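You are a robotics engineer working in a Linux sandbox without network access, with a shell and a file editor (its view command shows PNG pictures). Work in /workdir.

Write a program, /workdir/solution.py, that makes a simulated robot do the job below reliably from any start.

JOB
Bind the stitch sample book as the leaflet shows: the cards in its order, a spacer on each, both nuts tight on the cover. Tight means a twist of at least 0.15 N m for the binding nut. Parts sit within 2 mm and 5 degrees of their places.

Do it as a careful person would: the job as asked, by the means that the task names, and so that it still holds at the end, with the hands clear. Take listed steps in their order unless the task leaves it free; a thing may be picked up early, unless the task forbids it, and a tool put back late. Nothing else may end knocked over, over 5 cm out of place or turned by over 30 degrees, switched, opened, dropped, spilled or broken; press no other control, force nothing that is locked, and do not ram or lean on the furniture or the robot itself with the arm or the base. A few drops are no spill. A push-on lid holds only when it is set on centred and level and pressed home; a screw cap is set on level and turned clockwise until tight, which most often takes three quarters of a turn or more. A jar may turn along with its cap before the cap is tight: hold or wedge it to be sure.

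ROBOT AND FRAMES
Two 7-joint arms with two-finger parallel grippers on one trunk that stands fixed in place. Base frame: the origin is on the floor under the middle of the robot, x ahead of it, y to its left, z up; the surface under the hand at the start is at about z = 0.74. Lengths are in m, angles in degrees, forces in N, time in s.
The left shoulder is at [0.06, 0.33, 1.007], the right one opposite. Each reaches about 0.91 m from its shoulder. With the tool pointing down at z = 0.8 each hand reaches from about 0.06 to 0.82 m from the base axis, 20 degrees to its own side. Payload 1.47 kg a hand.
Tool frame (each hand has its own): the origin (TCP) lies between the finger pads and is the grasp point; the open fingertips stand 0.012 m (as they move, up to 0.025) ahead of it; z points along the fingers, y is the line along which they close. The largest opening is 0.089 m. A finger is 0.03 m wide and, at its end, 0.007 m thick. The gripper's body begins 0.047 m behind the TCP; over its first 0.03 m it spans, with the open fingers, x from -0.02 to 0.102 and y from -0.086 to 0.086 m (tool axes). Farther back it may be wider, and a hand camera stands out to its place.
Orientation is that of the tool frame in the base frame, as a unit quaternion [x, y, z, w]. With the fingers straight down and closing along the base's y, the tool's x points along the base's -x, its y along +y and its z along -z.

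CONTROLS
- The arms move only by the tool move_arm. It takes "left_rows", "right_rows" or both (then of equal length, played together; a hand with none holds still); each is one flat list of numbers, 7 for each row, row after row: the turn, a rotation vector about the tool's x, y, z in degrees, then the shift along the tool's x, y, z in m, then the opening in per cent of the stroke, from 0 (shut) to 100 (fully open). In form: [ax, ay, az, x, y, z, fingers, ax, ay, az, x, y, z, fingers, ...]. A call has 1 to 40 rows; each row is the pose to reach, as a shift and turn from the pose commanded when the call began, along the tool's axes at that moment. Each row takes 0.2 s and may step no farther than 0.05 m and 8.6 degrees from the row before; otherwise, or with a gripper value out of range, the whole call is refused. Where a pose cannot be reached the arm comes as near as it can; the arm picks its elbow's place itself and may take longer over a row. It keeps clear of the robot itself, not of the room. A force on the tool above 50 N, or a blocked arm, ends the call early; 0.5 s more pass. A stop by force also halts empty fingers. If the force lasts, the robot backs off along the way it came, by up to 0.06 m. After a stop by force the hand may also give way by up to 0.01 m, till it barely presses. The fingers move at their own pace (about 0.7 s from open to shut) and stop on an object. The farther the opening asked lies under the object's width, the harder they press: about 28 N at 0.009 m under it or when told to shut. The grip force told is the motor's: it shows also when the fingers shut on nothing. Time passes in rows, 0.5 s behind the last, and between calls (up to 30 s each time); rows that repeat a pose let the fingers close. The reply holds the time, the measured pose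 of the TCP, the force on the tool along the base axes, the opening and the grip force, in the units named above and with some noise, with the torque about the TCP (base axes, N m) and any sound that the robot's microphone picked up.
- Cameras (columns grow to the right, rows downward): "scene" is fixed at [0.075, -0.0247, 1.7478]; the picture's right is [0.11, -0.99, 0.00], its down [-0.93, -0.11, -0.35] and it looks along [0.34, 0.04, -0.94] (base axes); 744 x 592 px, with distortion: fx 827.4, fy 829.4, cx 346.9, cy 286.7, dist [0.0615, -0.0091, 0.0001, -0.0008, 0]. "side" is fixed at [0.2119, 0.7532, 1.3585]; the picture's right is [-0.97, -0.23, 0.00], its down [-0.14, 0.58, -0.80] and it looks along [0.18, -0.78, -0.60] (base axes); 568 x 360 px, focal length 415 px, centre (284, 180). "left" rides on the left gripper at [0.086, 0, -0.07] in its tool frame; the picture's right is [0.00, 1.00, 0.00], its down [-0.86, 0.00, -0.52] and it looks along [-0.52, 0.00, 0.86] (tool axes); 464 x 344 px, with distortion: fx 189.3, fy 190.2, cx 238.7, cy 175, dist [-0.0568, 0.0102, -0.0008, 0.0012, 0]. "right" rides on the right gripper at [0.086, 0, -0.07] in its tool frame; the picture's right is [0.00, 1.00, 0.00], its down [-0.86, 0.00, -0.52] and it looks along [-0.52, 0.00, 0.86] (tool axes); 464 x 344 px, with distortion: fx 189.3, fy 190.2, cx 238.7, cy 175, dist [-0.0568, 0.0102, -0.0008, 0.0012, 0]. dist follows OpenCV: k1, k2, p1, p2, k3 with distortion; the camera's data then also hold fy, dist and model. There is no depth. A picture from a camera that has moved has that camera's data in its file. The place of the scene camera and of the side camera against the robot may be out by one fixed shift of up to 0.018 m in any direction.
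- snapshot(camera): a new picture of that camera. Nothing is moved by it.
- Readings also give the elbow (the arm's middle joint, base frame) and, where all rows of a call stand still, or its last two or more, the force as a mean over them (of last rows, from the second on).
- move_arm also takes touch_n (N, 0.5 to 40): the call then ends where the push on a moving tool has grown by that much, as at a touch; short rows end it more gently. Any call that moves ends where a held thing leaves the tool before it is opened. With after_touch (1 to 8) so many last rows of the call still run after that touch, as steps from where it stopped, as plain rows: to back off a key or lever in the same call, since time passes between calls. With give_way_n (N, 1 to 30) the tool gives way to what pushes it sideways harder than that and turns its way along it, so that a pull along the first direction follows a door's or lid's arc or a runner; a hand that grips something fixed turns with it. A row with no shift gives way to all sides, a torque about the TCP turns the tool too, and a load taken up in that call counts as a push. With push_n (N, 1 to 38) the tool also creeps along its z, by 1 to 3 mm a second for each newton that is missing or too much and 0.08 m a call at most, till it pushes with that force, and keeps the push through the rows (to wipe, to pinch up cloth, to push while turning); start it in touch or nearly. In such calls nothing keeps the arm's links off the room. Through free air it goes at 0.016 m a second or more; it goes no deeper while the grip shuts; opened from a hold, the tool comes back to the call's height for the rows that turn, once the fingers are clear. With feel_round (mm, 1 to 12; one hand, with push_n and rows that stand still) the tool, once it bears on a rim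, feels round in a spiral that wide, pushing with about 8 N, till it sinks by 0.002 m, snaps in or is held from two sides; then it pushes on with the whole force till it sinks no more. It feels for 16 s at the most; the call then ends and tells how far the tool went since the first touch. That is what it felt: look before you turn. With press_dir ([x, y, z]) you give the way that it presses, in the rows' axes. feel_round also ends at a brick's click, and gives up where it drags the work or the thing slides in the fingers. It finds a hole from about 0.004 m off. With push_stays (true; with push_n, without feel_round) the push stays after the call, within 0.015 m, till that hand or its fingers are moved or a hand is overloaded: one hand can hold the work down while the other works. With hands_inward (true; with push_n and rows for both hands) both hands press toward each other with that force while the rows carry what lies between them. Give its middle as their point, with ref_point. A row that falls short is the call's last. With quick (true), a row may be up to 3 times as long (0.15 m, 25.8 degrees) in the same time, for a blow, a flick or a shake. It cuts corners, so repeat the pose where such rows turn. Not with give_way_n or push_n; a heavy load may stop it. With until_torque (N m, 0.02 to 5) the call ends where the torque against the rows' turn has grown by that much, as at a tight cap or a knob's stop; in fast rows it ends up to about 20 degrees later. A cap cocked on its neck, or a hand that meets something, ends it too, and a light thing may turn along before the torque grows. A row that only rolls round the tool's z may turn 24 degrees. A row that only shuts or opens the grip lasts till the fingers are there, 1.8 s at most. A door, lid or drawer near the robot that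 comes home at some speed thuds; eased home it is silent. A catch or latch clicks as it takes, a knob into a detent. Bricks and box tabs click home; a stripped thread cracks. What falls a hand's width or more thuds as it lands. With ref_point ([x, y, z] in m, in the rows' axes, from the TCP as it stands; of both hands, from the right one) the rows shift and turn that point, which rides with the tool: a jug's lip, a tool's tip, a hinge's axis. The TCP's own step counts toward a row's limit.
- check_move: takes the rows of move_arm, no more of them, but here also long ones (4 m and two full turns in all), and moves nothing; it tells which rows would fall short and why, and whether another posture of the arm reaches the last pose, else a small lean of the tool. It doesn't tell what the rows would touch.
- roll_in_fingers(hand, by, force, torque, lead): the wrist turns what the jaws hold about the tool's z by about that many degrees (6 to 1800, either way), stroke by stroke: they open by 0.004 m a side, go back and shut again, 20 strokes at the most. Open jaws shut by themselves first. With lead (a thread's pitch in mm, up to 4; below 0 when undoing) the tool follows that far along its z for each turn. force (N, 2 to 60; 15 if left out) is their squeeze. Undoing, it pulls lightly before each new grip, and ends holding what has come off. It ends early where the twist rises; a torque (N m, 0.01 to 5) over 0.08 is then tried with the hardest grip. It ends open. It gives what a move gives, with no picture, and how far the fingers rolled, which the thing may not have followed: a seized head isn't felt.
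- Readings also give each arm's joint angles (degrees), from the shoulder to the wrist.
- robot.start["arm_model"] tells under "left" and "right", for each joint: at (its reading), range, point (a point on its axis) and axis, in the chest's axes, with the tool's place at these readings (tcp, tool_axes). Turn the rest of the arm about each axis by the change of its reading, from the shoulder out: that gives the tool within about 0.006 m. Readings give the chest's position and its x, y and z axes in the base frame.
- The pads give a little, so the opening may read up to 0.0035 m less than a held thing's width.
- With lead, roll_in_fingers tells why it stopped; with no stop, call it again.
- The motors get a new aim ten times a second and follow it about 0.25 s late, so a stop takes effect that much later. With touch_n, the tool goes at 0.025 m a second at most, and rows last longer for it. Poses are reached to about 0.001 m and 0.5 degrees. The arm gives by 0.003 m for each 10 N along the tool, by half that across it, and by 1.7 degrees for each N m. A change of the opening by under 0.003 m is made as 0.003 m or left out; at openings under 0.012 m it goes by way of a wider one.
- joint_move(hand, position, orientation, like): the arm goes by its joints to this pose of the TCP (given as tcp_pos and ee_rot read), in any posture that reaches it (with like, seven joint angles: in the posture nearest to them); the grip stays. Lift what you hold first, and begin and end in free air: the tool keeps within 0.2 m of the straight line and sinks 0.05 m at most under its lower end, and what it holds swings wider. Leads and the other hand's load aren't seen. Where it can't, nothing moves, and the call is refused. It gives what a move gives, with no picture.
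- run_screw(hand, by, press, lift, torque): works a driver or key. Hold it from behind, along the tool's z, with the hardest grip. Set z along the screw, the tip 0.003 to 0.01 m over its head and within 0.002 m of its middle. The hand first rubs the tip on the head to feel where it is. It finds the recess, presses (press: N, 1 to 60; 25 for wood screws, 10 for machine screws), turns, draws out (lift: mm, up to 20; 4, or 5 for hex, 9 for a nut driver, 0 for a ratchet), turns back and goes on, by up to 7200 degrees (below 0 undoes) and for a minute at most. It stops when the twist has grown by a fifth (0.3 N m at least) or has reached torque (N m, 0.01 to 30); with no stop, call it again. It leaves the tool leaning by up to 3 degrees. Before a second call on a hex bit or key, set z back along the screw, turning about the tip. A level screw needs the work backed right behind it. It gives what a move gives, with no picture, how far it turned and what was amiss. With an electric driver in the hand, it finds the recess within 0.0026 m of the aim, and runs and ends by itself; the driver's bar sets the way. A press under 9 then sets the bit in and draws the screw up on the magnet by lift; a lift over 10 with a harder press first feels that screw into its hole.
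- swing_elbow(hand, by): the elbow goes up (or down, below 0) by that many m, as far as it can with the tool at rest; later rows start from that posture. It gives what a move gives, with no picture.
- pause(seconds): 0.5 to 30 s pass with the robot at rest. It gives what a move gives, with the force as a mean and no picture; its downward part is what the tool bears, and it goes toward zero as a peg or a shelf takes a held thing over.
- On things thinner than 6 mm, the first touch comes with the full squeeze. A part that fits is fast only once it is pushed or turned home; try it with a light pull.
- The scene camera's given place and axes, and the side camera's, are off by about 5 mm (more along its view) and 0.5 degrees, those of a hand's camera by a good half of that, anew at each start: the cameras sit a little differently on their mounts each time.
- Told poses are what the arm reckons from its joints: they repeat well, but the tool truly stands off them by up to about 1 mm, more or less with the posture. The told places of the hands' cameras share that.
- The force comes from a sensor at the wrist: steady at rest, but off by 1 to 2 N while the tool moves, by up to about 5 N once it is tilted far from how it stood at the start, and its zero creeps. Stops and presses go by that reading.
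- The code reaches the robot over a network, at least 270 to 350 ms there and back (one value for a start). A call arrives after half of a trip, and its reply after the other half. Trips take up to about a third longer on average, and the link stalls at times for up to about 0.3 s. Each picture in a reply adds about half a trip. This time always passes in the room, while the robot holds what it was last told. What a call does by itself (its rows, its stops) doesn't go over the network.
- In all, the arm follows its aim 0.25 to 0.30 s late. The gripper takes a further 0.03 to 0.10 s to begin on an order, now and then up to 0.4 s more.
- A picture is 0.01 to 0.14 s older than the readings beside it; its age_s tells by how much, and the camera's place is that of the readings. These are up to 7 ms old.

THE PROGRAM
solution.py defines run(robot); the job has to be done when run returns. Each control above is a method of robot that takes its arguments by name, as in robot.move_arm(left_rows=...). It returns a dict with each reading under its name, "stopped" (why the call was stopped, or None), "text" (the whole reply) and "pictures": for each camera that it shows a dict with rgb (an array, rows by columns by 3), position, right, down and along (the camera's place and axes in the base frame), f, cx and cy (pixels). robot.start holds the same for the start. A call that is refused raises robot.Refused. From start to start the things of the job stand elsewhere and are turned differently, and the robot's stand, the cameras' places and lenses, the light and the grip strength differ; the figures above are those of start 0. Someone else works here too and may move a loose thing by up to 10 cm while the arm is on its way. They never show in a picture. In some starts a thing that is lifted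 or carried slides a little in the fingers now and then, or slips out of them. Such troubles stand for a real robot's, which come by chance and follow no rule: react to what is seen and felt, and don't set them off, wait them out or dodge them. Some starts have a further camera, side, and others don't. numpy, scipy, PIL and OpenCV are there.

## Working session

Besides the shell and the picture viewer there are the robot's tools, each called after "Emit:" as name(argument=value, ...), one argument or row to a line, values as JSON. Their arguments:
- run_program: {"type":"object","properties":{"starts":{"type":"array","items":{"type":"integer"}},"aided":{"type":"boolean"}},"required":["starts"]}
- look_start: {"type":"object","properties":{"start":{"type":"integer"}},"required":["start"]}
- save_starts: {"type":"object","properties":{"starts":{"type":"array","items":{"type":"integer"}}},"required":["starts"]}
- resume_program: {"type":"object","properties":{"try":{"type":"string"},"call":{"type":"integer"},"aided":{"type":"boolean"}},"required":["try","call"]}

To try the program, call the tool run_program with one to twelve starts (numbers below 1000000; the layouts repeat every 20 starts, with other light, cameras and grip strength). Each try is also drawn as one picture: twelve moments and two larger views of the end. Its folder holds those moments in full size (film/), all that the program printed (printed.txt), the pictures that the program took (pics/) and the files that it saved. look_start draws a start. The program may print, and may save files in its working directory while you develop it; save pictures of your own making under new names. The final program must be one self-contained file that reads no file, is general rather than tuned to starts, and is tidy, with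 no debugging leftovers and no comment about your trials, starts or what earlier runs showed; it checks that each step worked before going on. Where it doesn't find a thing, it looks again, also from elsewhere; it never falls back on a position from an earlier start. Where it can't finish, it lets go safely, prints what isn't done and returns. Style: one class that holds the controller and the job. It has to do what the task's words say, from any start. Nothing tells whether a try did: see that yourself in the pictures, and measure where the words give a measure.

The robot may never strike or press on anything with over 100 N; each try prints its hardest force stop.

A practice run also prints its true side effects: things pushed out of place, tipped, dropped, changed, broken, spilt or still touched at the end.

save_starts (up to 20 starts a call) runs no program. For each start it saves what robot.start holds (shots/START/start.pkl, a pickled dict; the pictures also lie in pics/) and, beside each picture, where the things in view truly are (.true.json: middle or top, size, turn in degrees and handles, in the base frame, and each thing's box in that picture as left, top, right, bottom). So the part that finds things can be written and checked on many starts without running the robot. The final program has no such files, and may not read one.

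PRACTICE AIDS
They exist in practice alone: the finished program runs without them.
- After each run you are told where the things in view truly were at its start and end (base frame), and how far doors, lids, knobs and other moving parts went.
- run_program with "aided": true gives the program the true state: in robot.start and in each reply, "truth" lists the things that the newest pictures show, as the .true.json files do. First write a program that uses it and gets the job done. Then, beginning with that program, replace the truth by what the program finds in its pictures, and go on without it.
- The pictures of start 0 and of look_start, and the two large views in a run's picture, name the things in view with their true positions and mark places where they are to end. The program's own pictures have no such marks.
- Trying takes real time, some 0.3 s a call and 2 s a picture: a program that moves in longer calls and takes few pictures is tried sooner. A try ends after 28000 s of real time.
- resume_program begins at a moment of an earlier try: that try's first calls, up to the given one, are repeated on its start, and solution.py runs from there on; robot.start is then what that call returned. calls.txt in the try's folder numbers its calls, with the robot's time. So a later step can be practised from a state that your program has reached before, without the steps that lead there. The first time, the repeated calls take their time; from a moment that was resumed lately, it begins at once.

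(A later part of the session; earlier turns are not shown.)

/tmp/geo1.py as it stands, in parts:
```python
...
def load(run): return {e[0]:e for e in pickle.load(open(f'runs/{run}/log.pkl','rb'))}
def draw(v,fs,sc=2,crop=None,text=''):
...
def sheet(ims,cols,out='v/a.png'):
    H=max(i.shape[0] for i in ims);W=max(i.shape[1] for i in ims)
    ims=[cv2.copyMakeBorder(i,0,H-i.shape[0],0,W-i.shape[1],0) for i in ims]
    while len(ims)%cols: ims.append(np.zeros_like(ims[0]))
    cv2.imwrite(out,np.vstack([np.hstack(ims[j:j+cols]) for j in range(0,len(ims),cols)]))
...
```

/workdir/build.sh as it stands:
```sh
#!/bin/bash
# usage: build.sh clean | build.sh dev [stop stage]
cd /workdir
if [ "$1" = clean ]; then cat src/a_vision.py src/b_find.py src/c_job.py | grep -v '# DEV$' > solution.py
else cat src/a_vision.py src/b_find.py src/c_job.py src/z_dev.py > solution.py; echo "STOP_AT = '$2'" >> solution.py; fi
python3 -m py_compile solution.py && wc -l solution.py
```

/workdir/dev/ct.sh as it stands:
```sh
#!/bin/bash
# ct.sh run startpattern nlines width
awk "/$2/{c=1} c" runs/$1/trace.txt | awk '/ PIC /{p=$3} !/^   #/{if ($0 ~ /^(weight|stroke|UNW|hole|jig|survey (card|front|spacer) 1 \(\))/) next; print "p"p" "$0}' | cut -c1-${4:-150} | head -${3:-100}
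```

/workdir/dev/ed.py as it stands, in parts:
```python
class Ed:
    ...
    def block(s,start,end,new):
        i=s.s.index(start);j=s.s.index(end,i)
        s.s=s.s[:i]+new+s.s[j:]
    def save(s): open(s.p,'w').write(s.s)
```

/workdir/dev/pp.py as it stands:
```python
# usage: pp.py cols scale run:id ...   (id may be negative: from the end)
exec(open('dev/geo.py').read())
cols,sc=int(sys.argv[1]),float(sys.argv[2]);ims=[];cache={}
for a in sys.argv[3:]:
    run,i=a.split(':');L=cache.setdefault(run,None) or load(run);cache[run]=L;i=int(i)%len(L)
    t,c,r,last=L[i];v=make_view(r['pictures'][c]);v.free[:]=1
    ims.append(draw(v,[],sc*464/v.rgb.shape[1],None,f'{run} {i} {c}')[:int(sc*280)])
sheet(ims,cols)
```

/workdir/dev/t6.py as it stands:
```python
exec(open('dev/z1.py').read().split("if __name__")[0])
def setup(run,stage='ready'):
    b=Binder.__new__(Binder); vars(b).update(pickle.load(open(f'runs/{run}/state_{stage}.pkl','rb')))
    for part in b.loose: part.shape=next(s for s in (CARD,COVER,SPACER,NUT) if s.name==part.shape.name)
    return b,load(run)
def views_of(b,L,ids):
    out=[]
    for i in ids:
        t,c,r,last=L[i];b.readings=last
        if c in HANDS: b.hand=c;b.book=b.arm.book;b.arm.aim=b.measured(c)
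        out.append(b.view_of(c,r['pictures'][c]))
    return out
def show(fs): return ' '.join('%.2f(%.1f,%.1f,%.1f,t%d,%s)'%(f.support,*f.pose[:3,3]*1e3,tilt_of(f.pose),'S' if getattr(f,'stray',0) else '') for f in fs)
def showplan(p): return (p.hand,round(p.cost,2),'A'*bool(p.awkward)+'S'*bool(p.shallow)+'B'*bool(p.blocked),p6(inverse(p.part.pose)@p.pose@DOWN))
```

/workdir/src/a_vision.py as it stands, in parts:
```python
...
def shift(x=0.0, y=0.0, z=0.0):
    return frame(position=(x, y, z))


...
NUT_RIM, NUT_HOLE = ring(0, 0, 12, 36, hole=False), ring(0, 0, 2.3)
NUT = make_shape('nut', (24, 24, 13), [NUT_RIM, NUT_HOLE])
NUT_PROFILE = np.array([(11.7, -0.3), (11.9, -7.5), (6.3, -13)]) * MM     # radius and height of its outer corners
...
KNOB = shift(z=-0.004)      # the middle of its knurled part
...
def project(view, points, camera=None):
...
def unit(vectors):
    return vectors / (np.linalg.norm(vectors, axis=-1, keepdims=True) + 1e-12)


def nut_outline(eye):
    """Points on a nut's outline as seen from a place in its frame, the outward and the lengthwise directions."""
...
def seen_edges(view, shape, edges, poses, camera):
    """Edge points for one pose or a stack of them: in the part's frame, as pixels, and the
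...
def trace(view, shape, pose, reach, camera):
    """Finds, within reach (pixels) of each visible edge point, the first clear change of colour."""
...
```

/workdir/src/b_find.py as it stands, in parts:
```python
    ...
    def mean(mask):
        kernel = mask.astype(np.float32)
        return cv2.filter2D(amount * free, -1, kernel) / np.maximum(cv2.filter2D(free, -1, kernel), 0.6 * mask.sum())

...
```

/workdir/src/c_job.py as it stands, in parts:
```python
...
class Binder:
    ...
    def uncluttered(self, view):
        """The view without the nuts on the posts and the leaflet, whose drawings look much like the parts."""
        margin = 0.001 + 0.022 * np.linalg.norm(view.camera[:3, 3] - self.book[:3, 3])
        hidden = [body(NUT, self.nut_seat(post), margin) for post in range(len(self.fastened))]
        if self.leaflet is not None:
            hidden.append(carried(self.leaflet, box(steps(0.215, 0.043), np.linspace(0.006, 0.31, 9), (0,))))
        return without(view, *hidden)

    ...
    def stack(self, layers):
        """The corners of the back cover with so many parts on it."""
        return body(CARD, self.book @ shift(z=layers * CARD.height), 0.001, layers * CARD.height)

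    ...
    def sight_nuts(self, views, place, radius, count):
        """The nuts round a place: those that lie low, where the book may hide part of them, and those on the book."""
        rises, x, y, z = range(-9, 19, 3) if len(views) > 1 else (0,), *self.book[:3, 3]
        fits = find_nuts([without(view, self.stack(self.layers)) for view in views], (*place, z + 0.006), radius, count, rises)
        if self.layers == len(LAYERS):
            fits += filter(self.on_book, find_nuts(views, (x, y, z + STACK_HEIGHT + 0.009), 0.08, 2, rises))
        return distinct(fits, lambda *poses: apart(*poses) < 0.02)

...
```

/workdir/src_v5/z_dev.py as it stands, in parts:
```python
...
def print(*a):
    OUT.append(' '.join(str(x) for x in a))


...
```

```bash
cd /workdir && cat > dev/j1.py <<'E'
import pickle,glob,numpy as np
from scipy.spatial.transform import Rotation
rows=[]
for f in sorted(glob.glob('runs/02[3-6]_start*/log.pkl')):
    L=pickle.load(open(f,'rb'))
    for i,c,r,last in L:
        if c in('left','right'):
            R=Rotation.from_quat(last[c+'_ee_rot']).as_matrix()
            rows.append((f.split('/')[1],i,c,np.degrees(np.arccos(-R[2,2])),*last[c+'_joint angles']))
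import collections
A=np.array([r[3:] for r in rows]);up=A[:,0]<30
print(len(A),up.sum())
for j in range(7): print(j+1,np.percentile(A[up,j+1],[0,1,5,50,95,99,100]).round())
odd=collections.Counter((r[0],r[2]) for r in rows if r[3]<30 and (r[9]<10 or abs(r[8])>90))
print(odd)
for r in rows:
    if r[3]<30 and (r[9]<10 or abs(r[8])>90) and r[0]!='026_start0': print(r[:3],np.round(r[3:]))
E
python3 dev/j1.py | head -50; dev/ct.sh 026_start12 "STAGE stacked" 200 200 | tail -32
```

```text
3613 3389
1 [-107.  -45.  -22.   20.   58.   73.  176.]
2 [-66. -37. -17.  26.  59.  81.  81.]
3 [-168.  -84.  -68.    4.   51.   72.  132.]
4 [ 21.  27.  67. 106. 152. 164. 174.]
5 [-176. -148. -100.   -3.   19.   30.   65.]
6 [-96. -95. -71.  50.  66.  73.  82.]
7 [-171. -151. -122.  -62.   71.  107.  138.]
Counter({('026_start0', 'right'): 135, ('026_start6', 'right'): 32, ('025_start2', 'right'): 12, ('025_start0', 'right'): 6, ('025_start0', 'left'): 6, ('025_start13', 'right'): 6, ('026_start4', 'right'): 4, ('026_start2', 'right'): 3, ('026_start8', 'left'): 1})
('025_start0', 13, 'right') [   0.   37.   45.  -28.   76. -158.  -64.   97.]
('025_start0', 14, 'right') [   0.   40.   34.  -30.   94. -160.  -57.   93.]
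('025_start0', 15, 'right') [   0.   30.   54.  -30.   61. -155.  -71.   92.]
('025_start0', 16, 'right') [   0.   39.   46.  -31.   76. -156.  -65.   95.]
('025_start0', 17, 'right') [   0.   40.   34.  -31.   94. -160.  -57.   93.]
('025_start0', 18, 'right') [   0.   30.   54.  -30.   61. -154.  -71.   92.]
('025_start0', 28, 'left') [   0.   36.   57.  -44.   62. -143.  -74.   87.]
('025_start0', 29, 'left') [   0.   21.   72.  -45.   28. -138.  -87.   91.]
('025_start0', 30, 'left') [   0.   41.   44.  -43.   85. -148.  -63.   82.]
('025_start0', 31, 'left') [   0.   38.   54.  -42.   67. -145.  -71.   87.]
('025_start0', 33, 'left') [   0.   44.   43.  -45.   88. -147.  -63.   80.]
('025_start0', 35, 'left') [   0.   40.   63.  -63.   66. -126.  -79.   74.]
('025_start13', 16, 'right') [   0.   40.   48.  -25.   71. -160.  -66.  104.]
('025_start13', 17, 'right') [   0.   46.   36.  -30.   92. -159.  -58.   99.]
('025_start13', 18, 'right') [   0.   34.   56.  -30.   58. -154.  -72.   98.]
('025_start13', 19, 'right') [   0.   44.   48.  -32.   72. -155.  -66.  101.]
('025_start13', 20, 'right') [   0.   47.   36.  -31.   92. -159.  -58.  100.]
('025_start13', 21, 'right') [   0.   35.   55.  -31.   59. -154.  -72.   98.]
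('025_start2', 17, 'right') [   0.   33.   45.  -40.   82. -150.  -64.   78.]
('025_start2', 18, 'right') [   0.   35.   35.  -42.   98. -153.  -57.   73.]
('025_start2', 19, 'right') [   0.   24.   54.  -40.   66. -146.  -71.   76.]
('025_start2', 20, 'right') [   0.   19.   49.  -19.   67. -164.  -67.   90.]
('025_start2', 21, 'right') [   0.   26.   39.  -32.   87. -157.  -60.   78.]
('025_start2', 22, 'right') [   0.   14.   65.  -32.   41. -150.  -80.   83.]
('025_start2', 23, 'right') [   0.   26.   50.  -33.   69. -153.  -68.   82.]
('025_start2', 24, 'right') [   0.   26.   39.  -32.   88. -157.  -60.   78.]
('025_start2', 25, 'right') [   0.   15.   64.  -32.   43. -151.  -79.   83.]
('025_start2', 26, 'right') [   0.   28.   52.  -36.   68. -150.  -69.   82.]
('025_start2', 27, 'right') [   0.   29.   40.  -36.   87. -155.  -61.   77.]
('025_start2', 28, 'right') [   0.   16.   65.  -36.   41. -148.  -80.   83.]
('026_start2', 56, 'right') [   0.   24.   50.  -30.   67. -156.  -68.   84.]
('026_start2', 57, 'right') [   0.   26.   39.  -31.   87. -158.  -60.   79.]
('026_start2', 58, 'right') [   0.   14.   65.  -32.   41. -151.  -80.   84.]
('026_start4', 71, 'right') [   5.  176.   -9. -167.  124. -176.  -45.   99.]
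('026_start4', 72, 'right') [   4.  165.   -1. -162.  136. -176.  -42.   90.]
('026_start4', 73, 'right') [   5.  172.  -12. -168.  120. -176.  -47.   92.]
('026_start4', 74, 'right') [   5.  170.   -6. -163.  128. -176.  -44.   95.]
('026_start6', 71, 'right') [   0.   46.   63.  -78.   92. -117.  -79.   50.]
('026_start6', 72, 'right') [   0.   50.   58.  -81.  107. -119.  -74.   40.]
('026_start6', 73, 'right') [   0.   33.   68.  -75.   75. -116.  -82.   53.]
('026_start6', 74, 'right') [   0.   52.   66.  -73.  101. -112.  -70.   49.]
p93 survey nut 1 ()
p94 survey nut 1 ()
p95 survey nut 1 ()
p96 survey nut 1 ()
p97 survey nut 1 ()
p98 survey nut 1 ()
p99 survey nut 1 ()
p102 survey nut 3 ((0.41 [614.0 -111.2 753.5 | 90.11 0.05 0.05] 90))
p102 plan (right True True 4.391 A [0.0 21.9 -4.0 | -69.36 69.36 69.23])
p102 aside [114.0 40.0 13.2 | 51.71 -51.52 -78.77]
p103 survey nut 1 ((0.85 [621.4 -132.2 760.0 | -0.02 -0.03 0.00] 0))
p106 survey nut 3 ((0.82 [615.1 -119.9 760.9 | -0.10 -0.13 0.00] 0))
p106 plan (right True False 0.3862  [-0.0 -0.0 17.9 | -0.00 -0.00 90.00])
p107 nut [-0.4 0.5 0.0 | -0.00 -0.00 -0.00]
p108 nut [-0.0 0.0 0.0 | 0.00 -0.00 0.00]
p108 post [-0.8 -0.3 0.0 | 0.00 0.00 0.00]
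p108 on tip 0.3026
p108 nut height 1.145e-13 True
p109 survey nut 1 ()
p110 survey nut 1 ()
p111 survey nut 1 ()
p112 survey nut 1 ()
p113 survey nut 1 ()
p114 survey nut 1 ()
p115 survey nut 1 ()
p116 survey nut 1 ()
p117 survey nut 1 ()
p118 survey nut 1 ()
p119 survey nut 1 ()
p120 survey nut 1 ()
p120 Stopped because a nut is nowhere to be seen. Not done: the second nut, trying the first nut again.
p120 wall 2188.730262041092 epoch 1798180638.4605649/workdir/dev/j1.py:9: RuntimeWarning: invalid value encountered in arccos
  rows.append((f.split('/')[1],i,c,np.degrees(np.arccos(-R[2,2])),*last[c+'_joint angles']))
```

```bash
cd /workdir && dev/ct.sh 026_start13 "STAGE stacked" 200 200 | tail -32; cat dev/z1.py | head -40
```

```text
p54 EXP upend 1 zz -0.00 t640
p54 aside [120.0 40.7 11.2 | -6.07 -0.17 0.26]
p57 survey nut 3 ((0.56 [511.4 -58.5 747.9 | 179.93 -0.00 -0.05] 0))
p57 EXP upend 2 zz -1.00 t683
p60 survey nut 3 ((0.87 [596.5 271.8 754.0 | 0.22 -0.05 0.00] 0))
p60 plan (left True False 0.3386  [0.0 0.0 17.9 | -0.00 0.00 -90.00])
p61 nut [-1.1 0.2 0.0 | -0.00 0.00 -0.00]
p62 nut [-0.0 0.0 0.0 | 0.00 0.00 0.00]
p62 post [-0.4 0.2 0.0 | 0.00 0.00 0.00]
p62 on tip 0.3009
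p62 nut height -0.2 True
p65 survey nut 3 ()
p65 plan (right False True 2.228 A [-1.4 -2.3 -27.3 | 79.21 -137.15 16.72])
p68 survey nut 3 ((0.61 [511.4 -58.3 748.8 | 179.87 0.00 0.14] 0))
p68 plan (right True True 1.611 AS [-6.9 -6.9 -26.2 | 60.27 -145.48 12.68])
p68 aside [120.0 46.5 13.9 | -90.52 37.64 33.86]
p71 survey nut 3 ()
p71 plan None
p72 survey nut 1 ()
p73 survey nut 1 ()
p74 survey nut 1 ()
p75 survey nut 1 ()
p76 survey nut 1 ()
p77 survey nut 1 ()
p78 survey nut 1 ()
p79 survey nut 1 ()
p80 survey nut 1 ()
p81 survey nut 1 ()
p82 survey nut 1 ()
p83 survey nut 1 ()
p83 Stopped because a nut is nowhere to be seen. Not done: the second nut, trying the first nut again.
p83 wall 1774.649990081787 epoch 1798180638.2210846
exec(open('dev/geo.py').read())
import re,glob
def binder(run):
    b=Binder.__new__(Binder); vars(b).update(pickle.load(open(f'runs/{run}/state_ready.pkl','rb'))); return b
def vec(s): 
    v=np.array([float(x) for x in s.replace('|',' ').split()]); return np.r_[v[:3]*MM,v[3:]*DEG]
if __name__=='__main__':
  for run in sys.argv[1:]:
    b=binder(run);L=load(run);pic=None;layer=0;rows=[]
    lines=open(f'runs/{run}/trace.txt').read().split('\n')
    print(run)
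    for i,l in enumerate(lines):
        m=re.search(r'PIC (\d+)',l)
        if m: pic=int(m[1])
        if l.startswith('jig') and lines[i-1].startswith('held'):
            nxt=next((x for x in lines[i:] if x.startswith('pressed')),None)
            if not nxt: continue
            layer=int(nxt.split()[1]);high=float(nxt.split()[3])
            if len(rows)>16: break
            held=twist(vec(re.findall(r'\[(.*?)\]',lines[i-1])[1]))
            t,c,r,last=L[pic];b.readings=last;b.hand=c;book=b.arm.book
            v=b.view_of(c,r['pictures'][c])
            stack=body(CARD,book@shift(z=(layer+1)*.003),.001,(layer+1)*.003)
            v=without(v,body(LAYERS[layer],held,.001),stack)
            f0=fit([v],JIG,book,(0.3,0.3,0,0,0,0.05),reaches=(2,1.2,.8))
            gs=likeliest([v],JIG,variations(book,steps(4.5,1.5),steps(3,1.5),steps(4,1)),3)
            f=best(fit([v],JIG,g,(2,2,2,0,0,0.1),reaches=(1.5,1.2,.8)) for g in [book,*gs])
            rows.append(1)
            print(' ',pic,c[0],layer,'j2 %4d'%last[c+'_joint angles'][1],'%.2f'%f0.support,p6(inverse(book)@f0.pose)[[0,1,5]],'%.2f'%f.support,p6(inverse(book)@f.pose)[[0,1,2,5]],'touch %.1f'%(high+.1*layer))
```

```bash
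cd /workdir && cat > dev/j2.py <<'E'
import pickle,glob,numpy as np
from scipy.spatial.transform import Rotation
res={'left':[],'right':[]}
for f in sorted(glob.glob('runs/02[4-6]_start*/log.pkl')):
    L=pickle.load(open(f,'rb'))
    for i,c,r,last in L:
        if c in res:
            R=Rotation.from_quat(last[c+'_ee_rot']).as_matrix();j=last[c+'_joint angles']
            if R[2,2]>-.9 or j[5]<0: continue
            p=np.array(last[c+'_tcp_pos'])-(0.06,0.33*(1 if c=='left' else -1),0)
            e=np.degrees(np.arctan2(p[1],p[0])-np.arctan2(R[1,0],R[0,0]))
            res[c].append(((j[6]-e+180)%360-180,j[4],j[5]))
for c in res:
    print(c,np.percentile(np.array(res[c]),[0,1,5,50,95,99,100],axis=0).round().T)
E
python3 dev/j2.py; ./build.sh dev ''; python3 dev/pp.py 3 1 026_start13:69 026_start13:70 026_start13:71 026_start12:100 026_start12:101 026_start12:102
```

```text
left [[-180. -176. -165. -106.  112.  175.  180.]
 [ -68.  -52.  -39.   -8.   14.   30.   60.]
 [  34.   38.   39.   52.   67.   76.   82.]]
right [[-42. -18. -13.   0.  24.  33.  45.]
 [-61. -55. -38.  -0.  18.  27.  65.]
 [ 24.  35.  39.  49.  66.  73.  77.]]
1956 solution.py
```

View /workdir/v/a.png

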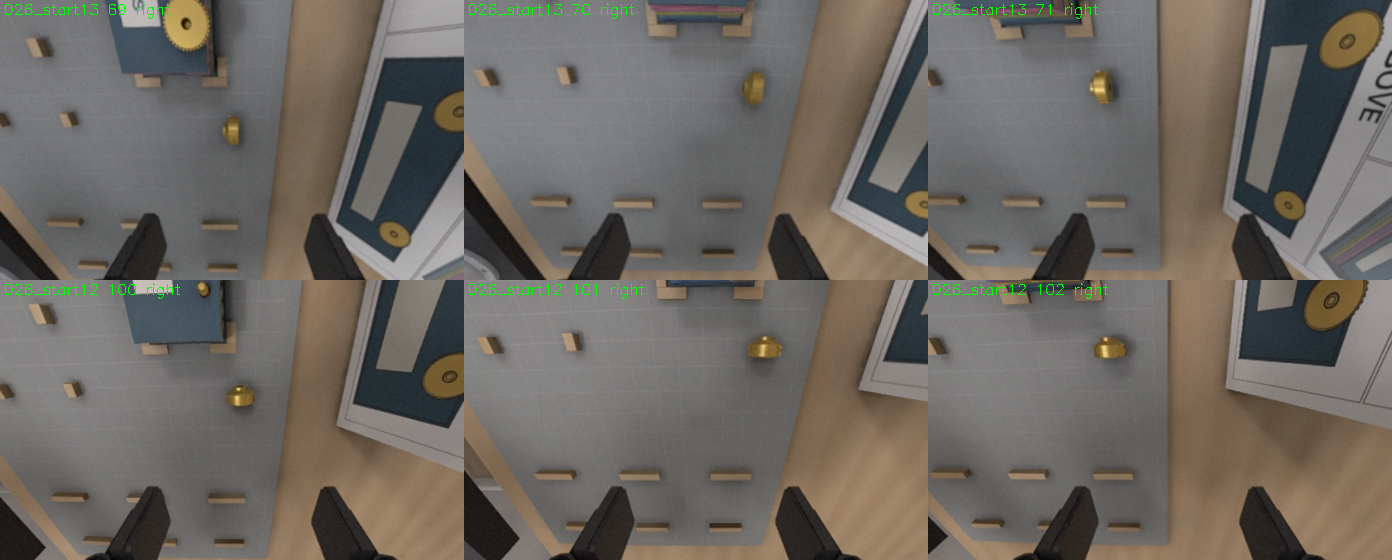

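```bash
cd /workdir && sed -i 's/res\[c\].append(((j\[6\]-e+180)/res[c].append(((j[6]*(1 if c=="right" else -1)-e+180)/' dev/j2.py && python3 dev/j2.py; python3 dev/n9.py 026_start13 69,70,71 0.514,-0.059,0.757; python3 dev/n9.py 026_start12 100,101,102 0.614,-0.111,0.757;  dev/ct.sh 026_start12 "STAGE stacked" 200 200 | head -42
```

```text
left [[-36. -32. -22.  -5.  11.  22.  37.]
 [-68. -52. -39.  -8.  14.  30.  60.]
 [ 34.  38.  39.  52.  67.  76.  82.]]
right [[-42. -18. -13.   0.  24.  33.  45.]
 [-61. -55. -38.  -0.  18.  27.  65.]
 [ 24.  35.  39.  49.  66.  73.  77.]]
[484.  16.] [(0.3, np.float32(1.0)), (0.24, np.float32(0.85)), (0.17, np.float32(0.96)), (0.28, np.float32(1.0))] [493.05  11.14 793.2 ] 0
[485.5  14.5] [(0.3, np.float32(1.0)), (0.21, np.float32(1.0)), (0.16, np.float32(0.97)), (0.27, np.float32(1.0))] [493.46  10.94 794.98] 0
[487.  16.] [(0.3, np.float32(1.0)), (0.23, np.float32(0.87)), (0.17, np.float32(0.96)), (0.28, np.float32(1.0))] [492.99  11.13 793.19] 0
[485.5  16. ] [(0.33, np.float32(1.0)), (0.25, np.float32(0.85)), (0.27, np.float32(0.97)), (0.27, np.float32(1.0))] [493.01  11.14 793.14] 0
[517. -59.] [(0.23, np.float32(0.6)), (0.29, np.float32(0.54)), (0.46, np.float32(0.81)), (0.18, np.float32(0.56))] [518.32 -58.35 758.59] 90
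[514. -59.] [(0.25, np.float32(0.52)), (0.27, np.float32(0.54)), (0.44, np.float32(0.79)), (0.18, np.float32(0.61))] [518.43 -58.29 758.79] 90
[ 614. -108.] [(0.22, np.float32(0.59)), (0.24, np.float32(0.62)), (0.35, np.float32(0.86)), (0.2, np.float32(0.59))] [ 614.58 -108.24  757.29] 90
[ 614.  -106.5] [(0.23, np.float32(0.59)), (0.24, np.float32(0.62)), (0.35, np.float32(0.83)), (0.2, np.float32(0.59))] [ 614.46 -108.47  757.06] 90
[ 612.5 -106.5] [(0.22, np.float32(0.58)), (0.24, np.float32(0.62)), (0.35, np.float32(0.83)), (0.2, np.float32(0.59))] [ 614.46 -108.47  757.06] 90
p STAGE stacked 857.4 1559 410
p78 survey nut 3 ((0.74 [640.5 -157.9 761.1 | -0.29 -0.05 0.00] 0))
p78 plan (right True False 0.3974  [0.0 0.0 17.9 | -0.00 -0.00 90.00])
p81 survey nut 3 ((0.77 [640.5 -157.9 760.5 | -0.13 -0.03 0.00] 0))
p81 EXP upend 0 zz 1.00 t872
p81 aside [113.5 40.0 13.3 | -95.97 -55.57 86.64]
p84 survey nut 3 ((0.79 [651.5 27.9 761.1 | -0.13 -0.07 0.00] 0) (0.54 [613.7 -113.7 755.8 | 89.93 1.89 1.89] 90))
p84 EXP upend 1 zz 1.00 t904
p84 aside [-120.0 46.5 13.3 | -93.76 25.23 22.72]
p87 survey nut 3 ()
p88 survey nut 1 ()
p89 survey nut 1 ()
p90 survey nut 1 ()
p91 survey nut 1 ()
p92 survey nut 1 ()
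p93 survey nut 1 ()
p94 survey nut 1 ()
p95 survey nut 1 ()
p96 survey nut 1 ()
p97 survey nut 1 ()
p98 survey nut 1 ()
p99 survey nut 1 ()
p102 survey nut 3 ((0.41 [614.0 -111.2 753.5 | 90.11 0.05 0.05] 90))
p102 plan (right True True 4.391 A [0.0 21.9 -4.0 | -69.36 69.36 69.23])
p102 aside [114.0 40.0 13.2 | 51.71 -51.52 -78.77]
p103 survey nut 1 ((0.85 [621.4 -132.2 760.0 | -0.02 -0.03 0.00] 0))
p106 survey nut 3 ((0.82 [615.1 -119.9 760.9 | -0.10 -0.13 0.00] 0))
p106 plan (right True False 0.3862  [-0.0 -0.0 17.9 | -0.00 -0.00 90.00])
p107 nut [-0.4 0.5 0.0 | -0.00 -0.00 -0.00]
p108 nut [-0.0 0.0 0.0 | 0.00 -0.00 0.00]
p108 post [-0.8 -0.3 0.0 | 0.00 0.00 0.00]
p108 on tip 0.3026
p108 nut height 1.145e-13 True
p109 survey nut 1 ()
p110 survey nut 1 ()
p111 survey nut 1 ()
p112 survey nut 1 ()
p113 survey nut 1 ()
p114 survey nut 1 ()
p115 survey nut 1 ()
p116 survey nut 1 ()
p117 survey nut 1 ()
```

View /workdir/v/a.png

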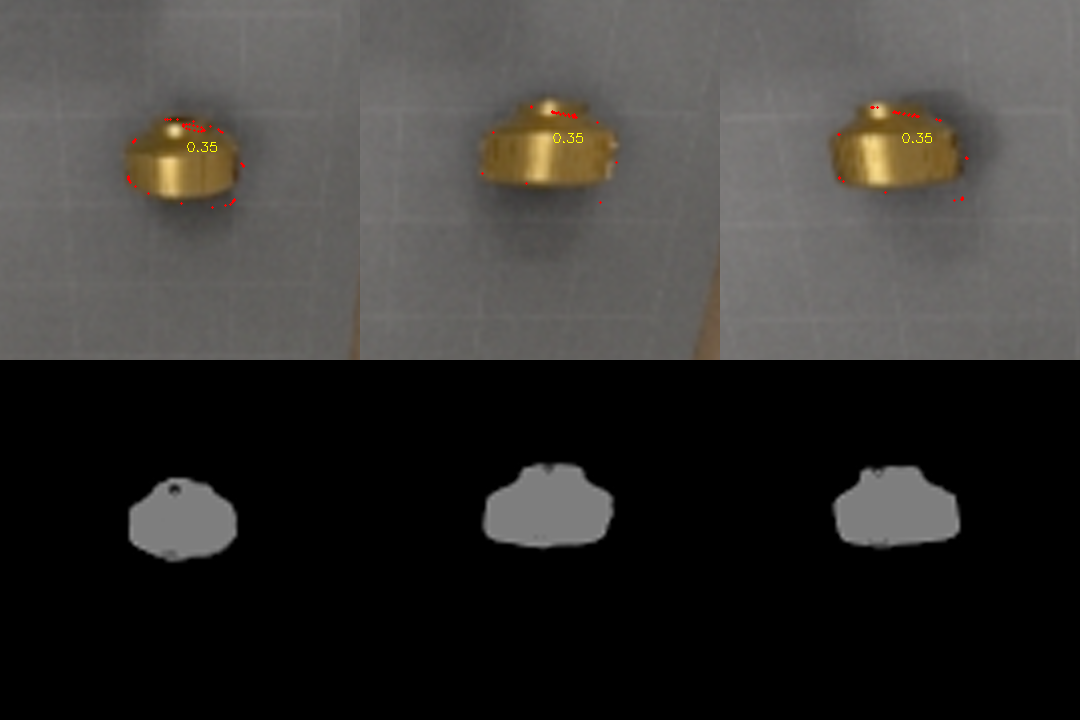

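```bash
cd /workdir && cp -r src src_v6 && cat dev/ed.py && cat dev/geo.py | head -40 && ls dev exp
```

```text
class Ed:
    def __init__(s,p): s.p=p; s.s=open(p).read()
    def rep(s,a,b,n=1):
        assert s.s.count(a)==n,(s.s.count(a),a)
        s.s=s.s.replace(a,b)
    def block(s,start,end,new):
        i=s.s.index(start);j=s.s.index(end,i)
        s.s=s.s[:i]+new+s.s[j:]
    def save(s): open(s.p,'w').write(s.s)
import sys,pickle,time
exec(''.join(open('src/'+n).read() for n in('a_vision.py','b_find.py','c_job.py','z_dev.py')))
print=real_print
sys.path.insert(0,'dev')
from truth import *
np.set_printoptions(precision=2,suppress=True,linewidth=150)
def tool_of(r,h): return frame(Rotation.from_quat(r[h+'_ee_rot']).as_matrix(),r[h+'_tcp_pos'])
def hv(e,X=np.eye(4)):
    t,c,r,last=e;v=make_view(r['pictures'][c]);v.camera=v.camera@X
    v.tool=tool_of(last,c);return without(v,*gripper_bodies(v.tool,last[c+'_finger_gap']))
def sv(s,c):
    r=start(s);v=make_view(r['pictures'][c])
    return without(v,*gripper_bodies(tool_of(r,c),r[c+'_finger_gap'])) if c in('left','right') else v
def load(run): return {e[0]:e for e in pickle.load(open(f'runs/{run}/log.pkl','rb'))}
def draw(v,fs,sc=2,crop=None,text=''):
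    im=v.rgb.copy();im=255*(im/255)**.75;im[v.free==0]=im[v.free==0]*.7+(25,0,25)
    im=cv2.resize(np.clip(im,0,255).astype(np.uint8)[...,::-1],None,fx=sc,fy=sc,interpolation=cv2.INTER_CUBIC)
    for f in fs:
        px=seen_edges(v,f.shape,f.shape.edges,f.pose,v.camera)[1]
        for p in px: cv2.circle(im,tuple(np.round((p+.5)*sc-.5).astype(int)),0 if sc<2 else 1,(0,0,255),-1)
        if hasattr(f,'support'): cv2.putText(im,'%.2f'%f.support,tuple((px.mean(0)*sc).astype(int)),0,.45,(0,255,255),1)
    if crop: im=im[int(crop[2]*sc):int(crop[3]*sc),int(crop[0]*sc):int(crop[1]*sc)]
    im=np.ascontiguousarray(im);cv2.putText(im,text,(3,14),0,.5,(0,255,0),1)
    return im
def sheet(ims,cols,out='v/a.png'):
    H=max(i.shape[0] for i in ims);W=max(i.shape[1] for i in ims)
    ims=[cv2.copyMakeBorder(i,0,H-i.shape[0],0,W-i.shape[1],0) for i in ims]
    while len(ims)%cols: ims.append(np.zeros_like(ims[0]))
    cv2.imwrite(out,np.vstack([np.hstack(ims[j:j+cols]) for j in range(0,len(ims),cols)]))
def p6(T): return np.r_[T[:3,3]*1e3,Rotation.from_matrix(T[:3,:3]).as_rotvec()/DEG]
dev:
a_vision_old.py
ba0.py
bench.py
bench2.py
bench_make.py
c1.py
c2.py
c3.py
c4.py
c5.py
c9.py
cal0.pkl
crop.py
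ct.sh
drops.py
dump.py
ed.py
f1.py
f2.py
f3.py
f4.py
f5.py
g1.py
g2.py
geo.py
j1.py
j2.py
l1.py
l2.py
logsheet.py
mont.py
n1.py
n2.py
n3.py
n4.py
n5.py
n9.py
o1.py
o2.py
pics.py
pl.py
pp.py
probe_lib.py
q1.py
q2.py
q3.py
q4.py
resume.py
s1.py
s2.py
sheet.py
t1.sh
t5.py
t6.py
t7.py
tr.sh
truth.py
u1.py
u2.py
u3.py
vis.py
z1.py

exp:
d1.py
d2.py
e1.py
e2.py
e3.py
f1.py
g1.py
g2.py
p1.py
```

```bash
cd /workdir && cat > dev/nb.py <<'E'
# nut bench: nb.py tag kind(1|3) part nparts ; uses src/
exec(open('dev/t6.py').read())
tag,kind,part,nparts=sys.argv[1],int(sys.argv[2]),int(sys.argv[3]),int(sys.argv[4])
if len(sys.argv)>5: exec(open(sys.argv[5]+'/a_vision.py').read()+open(sys.argv[5]+'/b_find.py').read())
out={}
runs=[os.path.basename(r) for r in sorted(glob.glob('runs/02[3-6]_start*')) if os.path.exists(r+'/state_stacked.pkl')] if 'os' in globals() or not exec('import os') else []
for run in runs[part::nparts]:
    b,L=setup(run,'stacked');pic=None;on=False;done=0;n=0
    for l in open(f'runs/{run}/trace.txt'):
        m=re.search(r'PIC (\d+)',l)
        if m: pic=int(m[1])
        if l.startswith('STAGE stacked'): on=True
        if l.startswith('nut height') and 'True' in l and abs(float(l.split()[2]))<1.4: done+=1
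        if on and l.startswith('survey nut %d'%kind):
            n+=1
            if run=='026_start0' and n>14 or run=='026_start4' and n>14: continue
            ids=list(range(pic-kind+1,pic+1))
            if kind==3 and len({L[i][1] for i in ids})>1: continue
            vs=views_of(b,L,ids);b.fastened=[None]*done;b.loose=[]
            near=vs[0].tool@shift(.036) if kind==3 else None
            t=time.time();vs2=[b.uncluttered(v) for v in vs]
            fs=b.sight_nuts(vs2,(.5,0) if near is None else near[:2,3],.5 if near is None else .13,8 if near is None else 4)
            out[run,pic]=([(f.support,f.share,f.pose,[o.support for o in f.options]) for f in fs],time.time()-t)
pickle.dump(out,open(f'/tmp/nb_{tag}_{kind}_{part}.pkl','wb'))
E
sed -i '1a import os' dev/nb.py
(time python3 dev/nb.py old 3 0 2 src_v6) 2>&1 | tail -4 & (python3 dev/nb.py old 3 1 2 src_v6; ) 2>&1 | tail -4; wait
```

```text
real	1m59.848s
user	1m55.681s
sys	0m2.527s
```

```bash
cd /workdir && python3 - <<'E'
import sys; sys.path.insert(0,'dev')
from ed import Ed
e=Ed('src/a_vision.py')
e.block('def nut_outline(eye):','def seen_edges(','''def nut_outline(eye):
    """Points spread round a nut's outline as seen from a place in its frame, the outward and the lengthwise directions."""
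    middle, spokes = KNOB[:3, 3], NUT_RIM[:, 3:]
    sight = unit(eye - middle)
    first = unit(np.cross(sight, (1e-6, 0, 1)))
    ways = spokes[:, :1] * first + spokes[:, 1:2] * np.cross(sight, first)
    level = ways * (1, 1, 0)
    corners = NUT_PROFILE[(np.stack([np.linalg.norm(level, axis=-1), ways[..., 2]], -1) @ NUT_PROFILE.T).argmax(-1)]
    farthest = unit(level) * corners[..., :1] + corners[..., 1:] * (0, 0, 1) - middle
    radii = (farthest * ways).sum(-1)[..., None, :] / np.maximum(spokes @ spokes.T, 0.01)
    normals, depths = (np.take_along_axis(values, radii.argmin(-1)[..., None], -2) for values in (ways, farthest))
    points = middle + ways * radii.min(-1)[..., None] + sight * (depths * sight).sum(-1, keepdims=True)
    return points, normals, np.cross(sight, normals)


''')
e.save()
E
python3 dev/n9.py 026_start13 69,70,71 0.514,-0.059,0.757; python3 dev/n9.py 026_start12 100,101,102 0.614,-0.111,0.757
cat > dev/nc.py <<'E'
import pickle,sys,glob,numpy as np
def ld(t,k):
    o={}
    for f in glob.glob(f'/tmp/nb_{t}_{k}_*.pkl'): o.update(pickle.load(open(f,'rb')))
    return o
A,B=ld(sys.argv[1],sys.argv[3]),ld(sys.argv[2],sys.argv[3])
print(len(A),len(B),'time',np.mean([v[1] for v in A.values()]),np.mean([v[1] for v in B.values()]))
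K=np.eye(4);K[2,3]=-.004
def d(f): return '%.2f/%.2f(%.0f,%.0f,%.0f a%.0f h%.0f)%s'%(f[0],f[1],*(f[2]@K)[:3,3]*1e3,np.degrees(np.arccos(np.clip(f[2][2,2],-1,1))),np.degrees(np.arctan2(f[2][1,2],f[2][0,2])),np.round(f[3],2))
D=[];S=[]
for k in sorted(A):
    a,b=A[k][0],B[k][0];odd=len(a)!=len(b)
    for f in a:
        g=min(b,key=lambda g:np.linalg.norm(g[2][:3,3]-f[2][:3,3]),default=None)
        if g is None: continue
        dp=(g[2]-f[2])[:3,3]*1e3;ang=np.degrees(np.arccos(np.clip(g[2][:3,2]@f[2][:3,2],-1,1)))
        if np.linalg.norm(dp[:2])>2 or ang>10: odd=True
        else: D.append(np.r_[dp,ang]);S.append((f[0],g[0],f[1],g[1],f[2][2,2]))
    if odd: print(k,'\n    ',[d(f) for f in a],'\n    ',[d(f) for f in b])
np.set_printoptions(precision=2,suppress=True)
D=np.array(D);S=np.array(S);print(len(D),'mean',D.mean(0),'sd',D.std(0),'max',np.abs(D).max(0))
for name,m in (('up',S[:,4]>.9),('tilt',np.abs(S[:,4])<=.9),('down',S[:,4]<-.9)):
    if m.any(): print(name,m.sum(),'\n',np.percentile(S[m,:4],[0,5,25,50,90],axis=0).T)
E
(python3 dev/nb.py new 3 0 2 & python3 dev/nb.py new 3 1 2; wait) 2>&1 | tail -4; python3 dev/nc.py old new 3
```

```text
[484.  16.] [(0.33, np.float32(1.0)), (0.21, np.float32(0.79)), (0.17, np.float32(0.74)), (0.25, np.float32(1.0))] [493.16  11.3  792.66] 0
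[485.5  14.5] [(0.34, np.float32(1.0)), (0.23, np.float32(1.0)), (0.11, np.float32(0.7)), (0.25, np.float32(1.0))] [493.16  11.29 792.63] 0
[487.  16.] [(0.33, np.float32(1.0)), (0.23, np.float32(0.73)), (0.16, np.float32(0.74)), (0.24, np.float32(1.0))] [493.13  11.29 792.62] 0
[485.5  16. ] [(0.33, np.float32(1.0)), (0.21, np.float32(1.0)), (0.13, np.float32(0.74)), (0.23, np.float32(1.0))] [493.14  11.29 792.67] 0
[517. -59.] [(0.21, np.float32(0.6)), (0.27, np.float32(0.57)), (0.43, np.float32(1.0)), (0.19, np.float32(0.57))] [517.44 -59.38 757.2 ] 90
[514. -59.] [(0.23, np.float32(0.53)), (0.27, np.float32(0.57)), (0.42, np.float32(1.0)), (0.18, np.float32(0.61))] [517.38 -59.27 757.98] 90
[ 614. -108.] [(0.21, np.float32(0.6)), (0.2, np.float32(0.72)), (0.46, np.float32(1.0)), (0.17, np.float32(0.59))] [ 613.87 -107.31  757.93] 90
[ 614.  -106.5] [(0.2, np.float32(0.6)), (0.18, np.float32(0.73)), (0.43, np.float32(1.0)), (0.2, np.float32(0.59))] [ 613.8  -107.64  755.19] 90
[ 612.5 -106.5] [(0.21, np.float32(0.6)), (0.18, np.float32(0.73)), (0.44, np.float32(1.0)), (0.19, np.float32(0.58))] [ 613.85 -107.63  755.21] 90
294 294 time 0.9195815024732732 1.169718705877966
('023_start0', 99) 
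     ['0.42/0.98(411,-64,748 a90 h127)[0.36 0.42 0.41]'] 
     ['0.43/1.00(411,-63,749 a180 h-102)[0.32 0.4  0.43]']
('023_start11', 92) 
     [] 
     ['0.52/1.00(569,99,757 a90 h-2)[0.28 0.52 0.14]']
('023_start15', 87) 
     ['0.66/0.98(566,-142,752 a90 h-12)[0.62 0.56 0.66]'] 
     ['0.61/1.00(568,-143,750 a0 h-3)[0.61 0.43 0.41]']
('024_start2', 82) 
     ['0.46/0.97(666,117,748 a90 h20)[0.43 0.46 0.34]'] 
     ['0.53/1.00(667,116,751 a43 h-7)[0.53 0.45 0.27]']
('024_start4', 53) 
     ['0.45/1.00(467,-9,763 a90 h-134)[0.22 0.21 0.45]'] 
     []
('024_start4', 56) 
     ['0.47/0.96(464,-10,764 a0 h-117)[0.47 0.4  0.46]'] 
     ['0.57/1.00(464,-3,754 a90 h101)[0.47 0.33 0.57]']
('024_start4', 59) 
     ['0.51/1.00(463,-7,758 a90 h-50)[0.48 0.3  0.51]'] 
     ['0.57/1.00(463,-3,755 a90 h102)[0.51 0.26 0.57]']
('025_start0', 33) 
     ['0.51/0.99(558,130,752 a90 h105)[0.35 0.51 0.46]'] 
     ['0.41/1.00(557,130,751 a180 h113)[0.36 0.39 0.41]']
('025_start13', 15) 
     ['0.42/0.99(514,-58,758 a90 h173)[0.27 0.42 0.15]'] 
     ['0.44/1.00(514,-58,756 a90 h-177)[0.26 0.44 0.15]']
('025_start13', 24) 
     ['0.42/0.98(445,-69,749 a90 h153)[0.34 0.42 0.34]'] 
     ['0.53/1.00(444,-68,753 a180 h9)[0.33 0.4  0.53]']
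('026_start12', 87) 
     [] 
     ['0.47/1.00(616,131,758 a90 h-175)[0.25 0.47 0.16]']
('026_start13', 71) 
     [] 
     ['0.44/1.00(517,-59,758 a90 h5)[0.28 0.44 0.17]']
('026_start2', 90) 
     ['0.49/1.00(575,-177,755 a90 h88)[0.35 0.35 0.49]'] 
     ['0.40/1.00(574,-176,753 a0 h-8)[0.4  0.32 0.36]']
('026_start4', 99) 
     ['0.68/1.00(440,-208,751 a42 h-16)[0.68 0.64 0.31]'] 
     ['0.75/1.00(438,-208,753 a90 h-6)[0.67 0.75 0.33]']
('026_start4', 102) 
     ['0.64/1.00(440,-208,751 a42 h-17)[0.64 0.59 0.2 ]'] 
     ['0.76/1.00(438,-208,753 a90 h-5)[0.55 0.76 0.33]']
('026_start4', 105) 
     ['0.66/1.00(443,-208,746 a90 h-13)[0.66 0.66 0.35]'] 
     ['0.63/1.00(439,-208,753 a90 h-6)[0.57 0.63 0.32]']
('026_start4', 108) 
     ['0.71/1.00(440,-208,751 a42 h-16)[0.71 0.7  0.3 ]'] 
     ['0.69/1.00(438,-208,753 a90 h-7)[0.64 0.69 0.32]']
('026_start6', 61) 
     ['0.70/1.00(615,-167,751 a42 h-1)[0.7  0.55 0.41]', '0.42/0.98(561,-262,751 a90 h-180)[0.29 0.42 0.19]'] 
     ['0.71/1.00(615,-167,751 a42 h-0)[0.71 0.45 0.39]', '0.55/1.00(562,-260,755 a90 h174)[0.28 0.55 0.21]']
('026_start6', 104) 
     ['0.38/0.95(604,-228,756 a90 h-119)[0.24 0.38 0.21]'] 
     ['0.49/1.00(604,-227,757 a90 h-107)[0.24 0.49 0.19]']
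276 mean [-0.01  0.    0.12  0.3 ] sd [0.22 0.18 0.57 0.97] max [1.73 1.52 3.35 6.66]
up 190 
 [[0.36 0.6  0.69 0.75 0.82]
 [0.37 0.6  0.68 0.74 0.81]
 [0.99 1.   1.   1.   1.  ]
 [0.98 1.   1.   1.   1.  ]]
tilt 31 
 [[0.38 0.38 0.4  0.48 0.6 ]
 [0.4  0.41 0.48 0.53 0.65]
 [1.   1.   1.   1.   1.  ]
 [1.   1.   1.   1.   1.  ]]
down 55 
 [[0.48 0.52 0.59 0.66 0.74]
 [0.44 0.49 0.58 0.63 0.73]
 [1.   1.   1.   1.   1.  ]
 [1.   1.   1.   1.   1.  ]]
```

View /workdir/v/a.png

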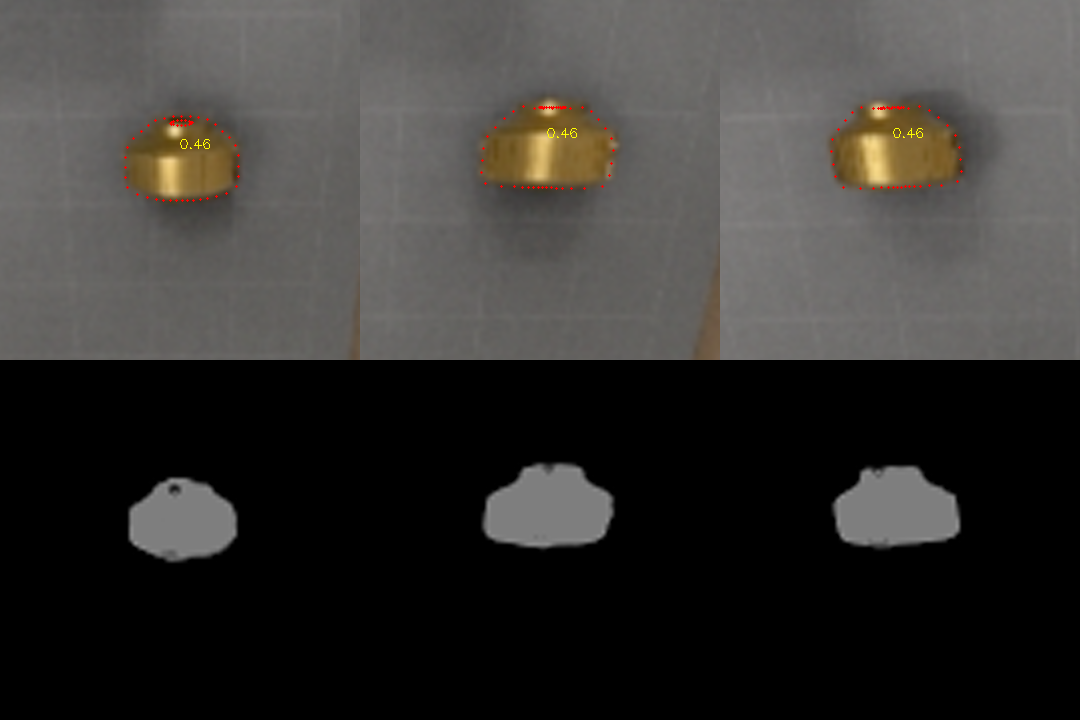

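```bash
cd /workdir && cat > dev/nd.py <<'E'
exec(open('dev/t6.py').read())
def ld(t,k):
    o={}
    for f in glob.glob(f'/tmp/nb_{t}_{k}_*.pkl'): o.update(pickle.load(open(f,'rb')))
    return o
kind=int(sys.argv[3]);A,B=ld(sys.argv[1],kind),ld(sys.argv[2],kind);ims=[]
for a in sys.argv[4:]:
    run,pic=a.split(':');pic=int(pic);b,L=setup(run,'stacked');vs=views_of(b,L,range(pic-kind+1,pic+1))
    fs=B[run,pic][0];g=(fs or A[run,pic][0])[-1]
    for v in vs:
        px=project(v,(g[2]@KNOB)[:3,3]);crop=(max(0,px[0]-32),px[0]+32,max(0,px[1]-32),px[1]+32)
        ims.append(draw(v,[SimpleNamespace(shape=NUT,pose=f[2]) for f in fs],3.5,crop,a+' a%.0f'%(np.degrees(np.arccos(g[2][2,2])))))
sheet(ims,6)
E
python3 dev/nd.py old new 3 023_start0:99 023_start15:87 024_start2:82 024_start4:53 024_start4:56 024_start4:59 025_start0:33 025_start13:24 026_start2:90 026_start4:99
```

```text
(no output)
```

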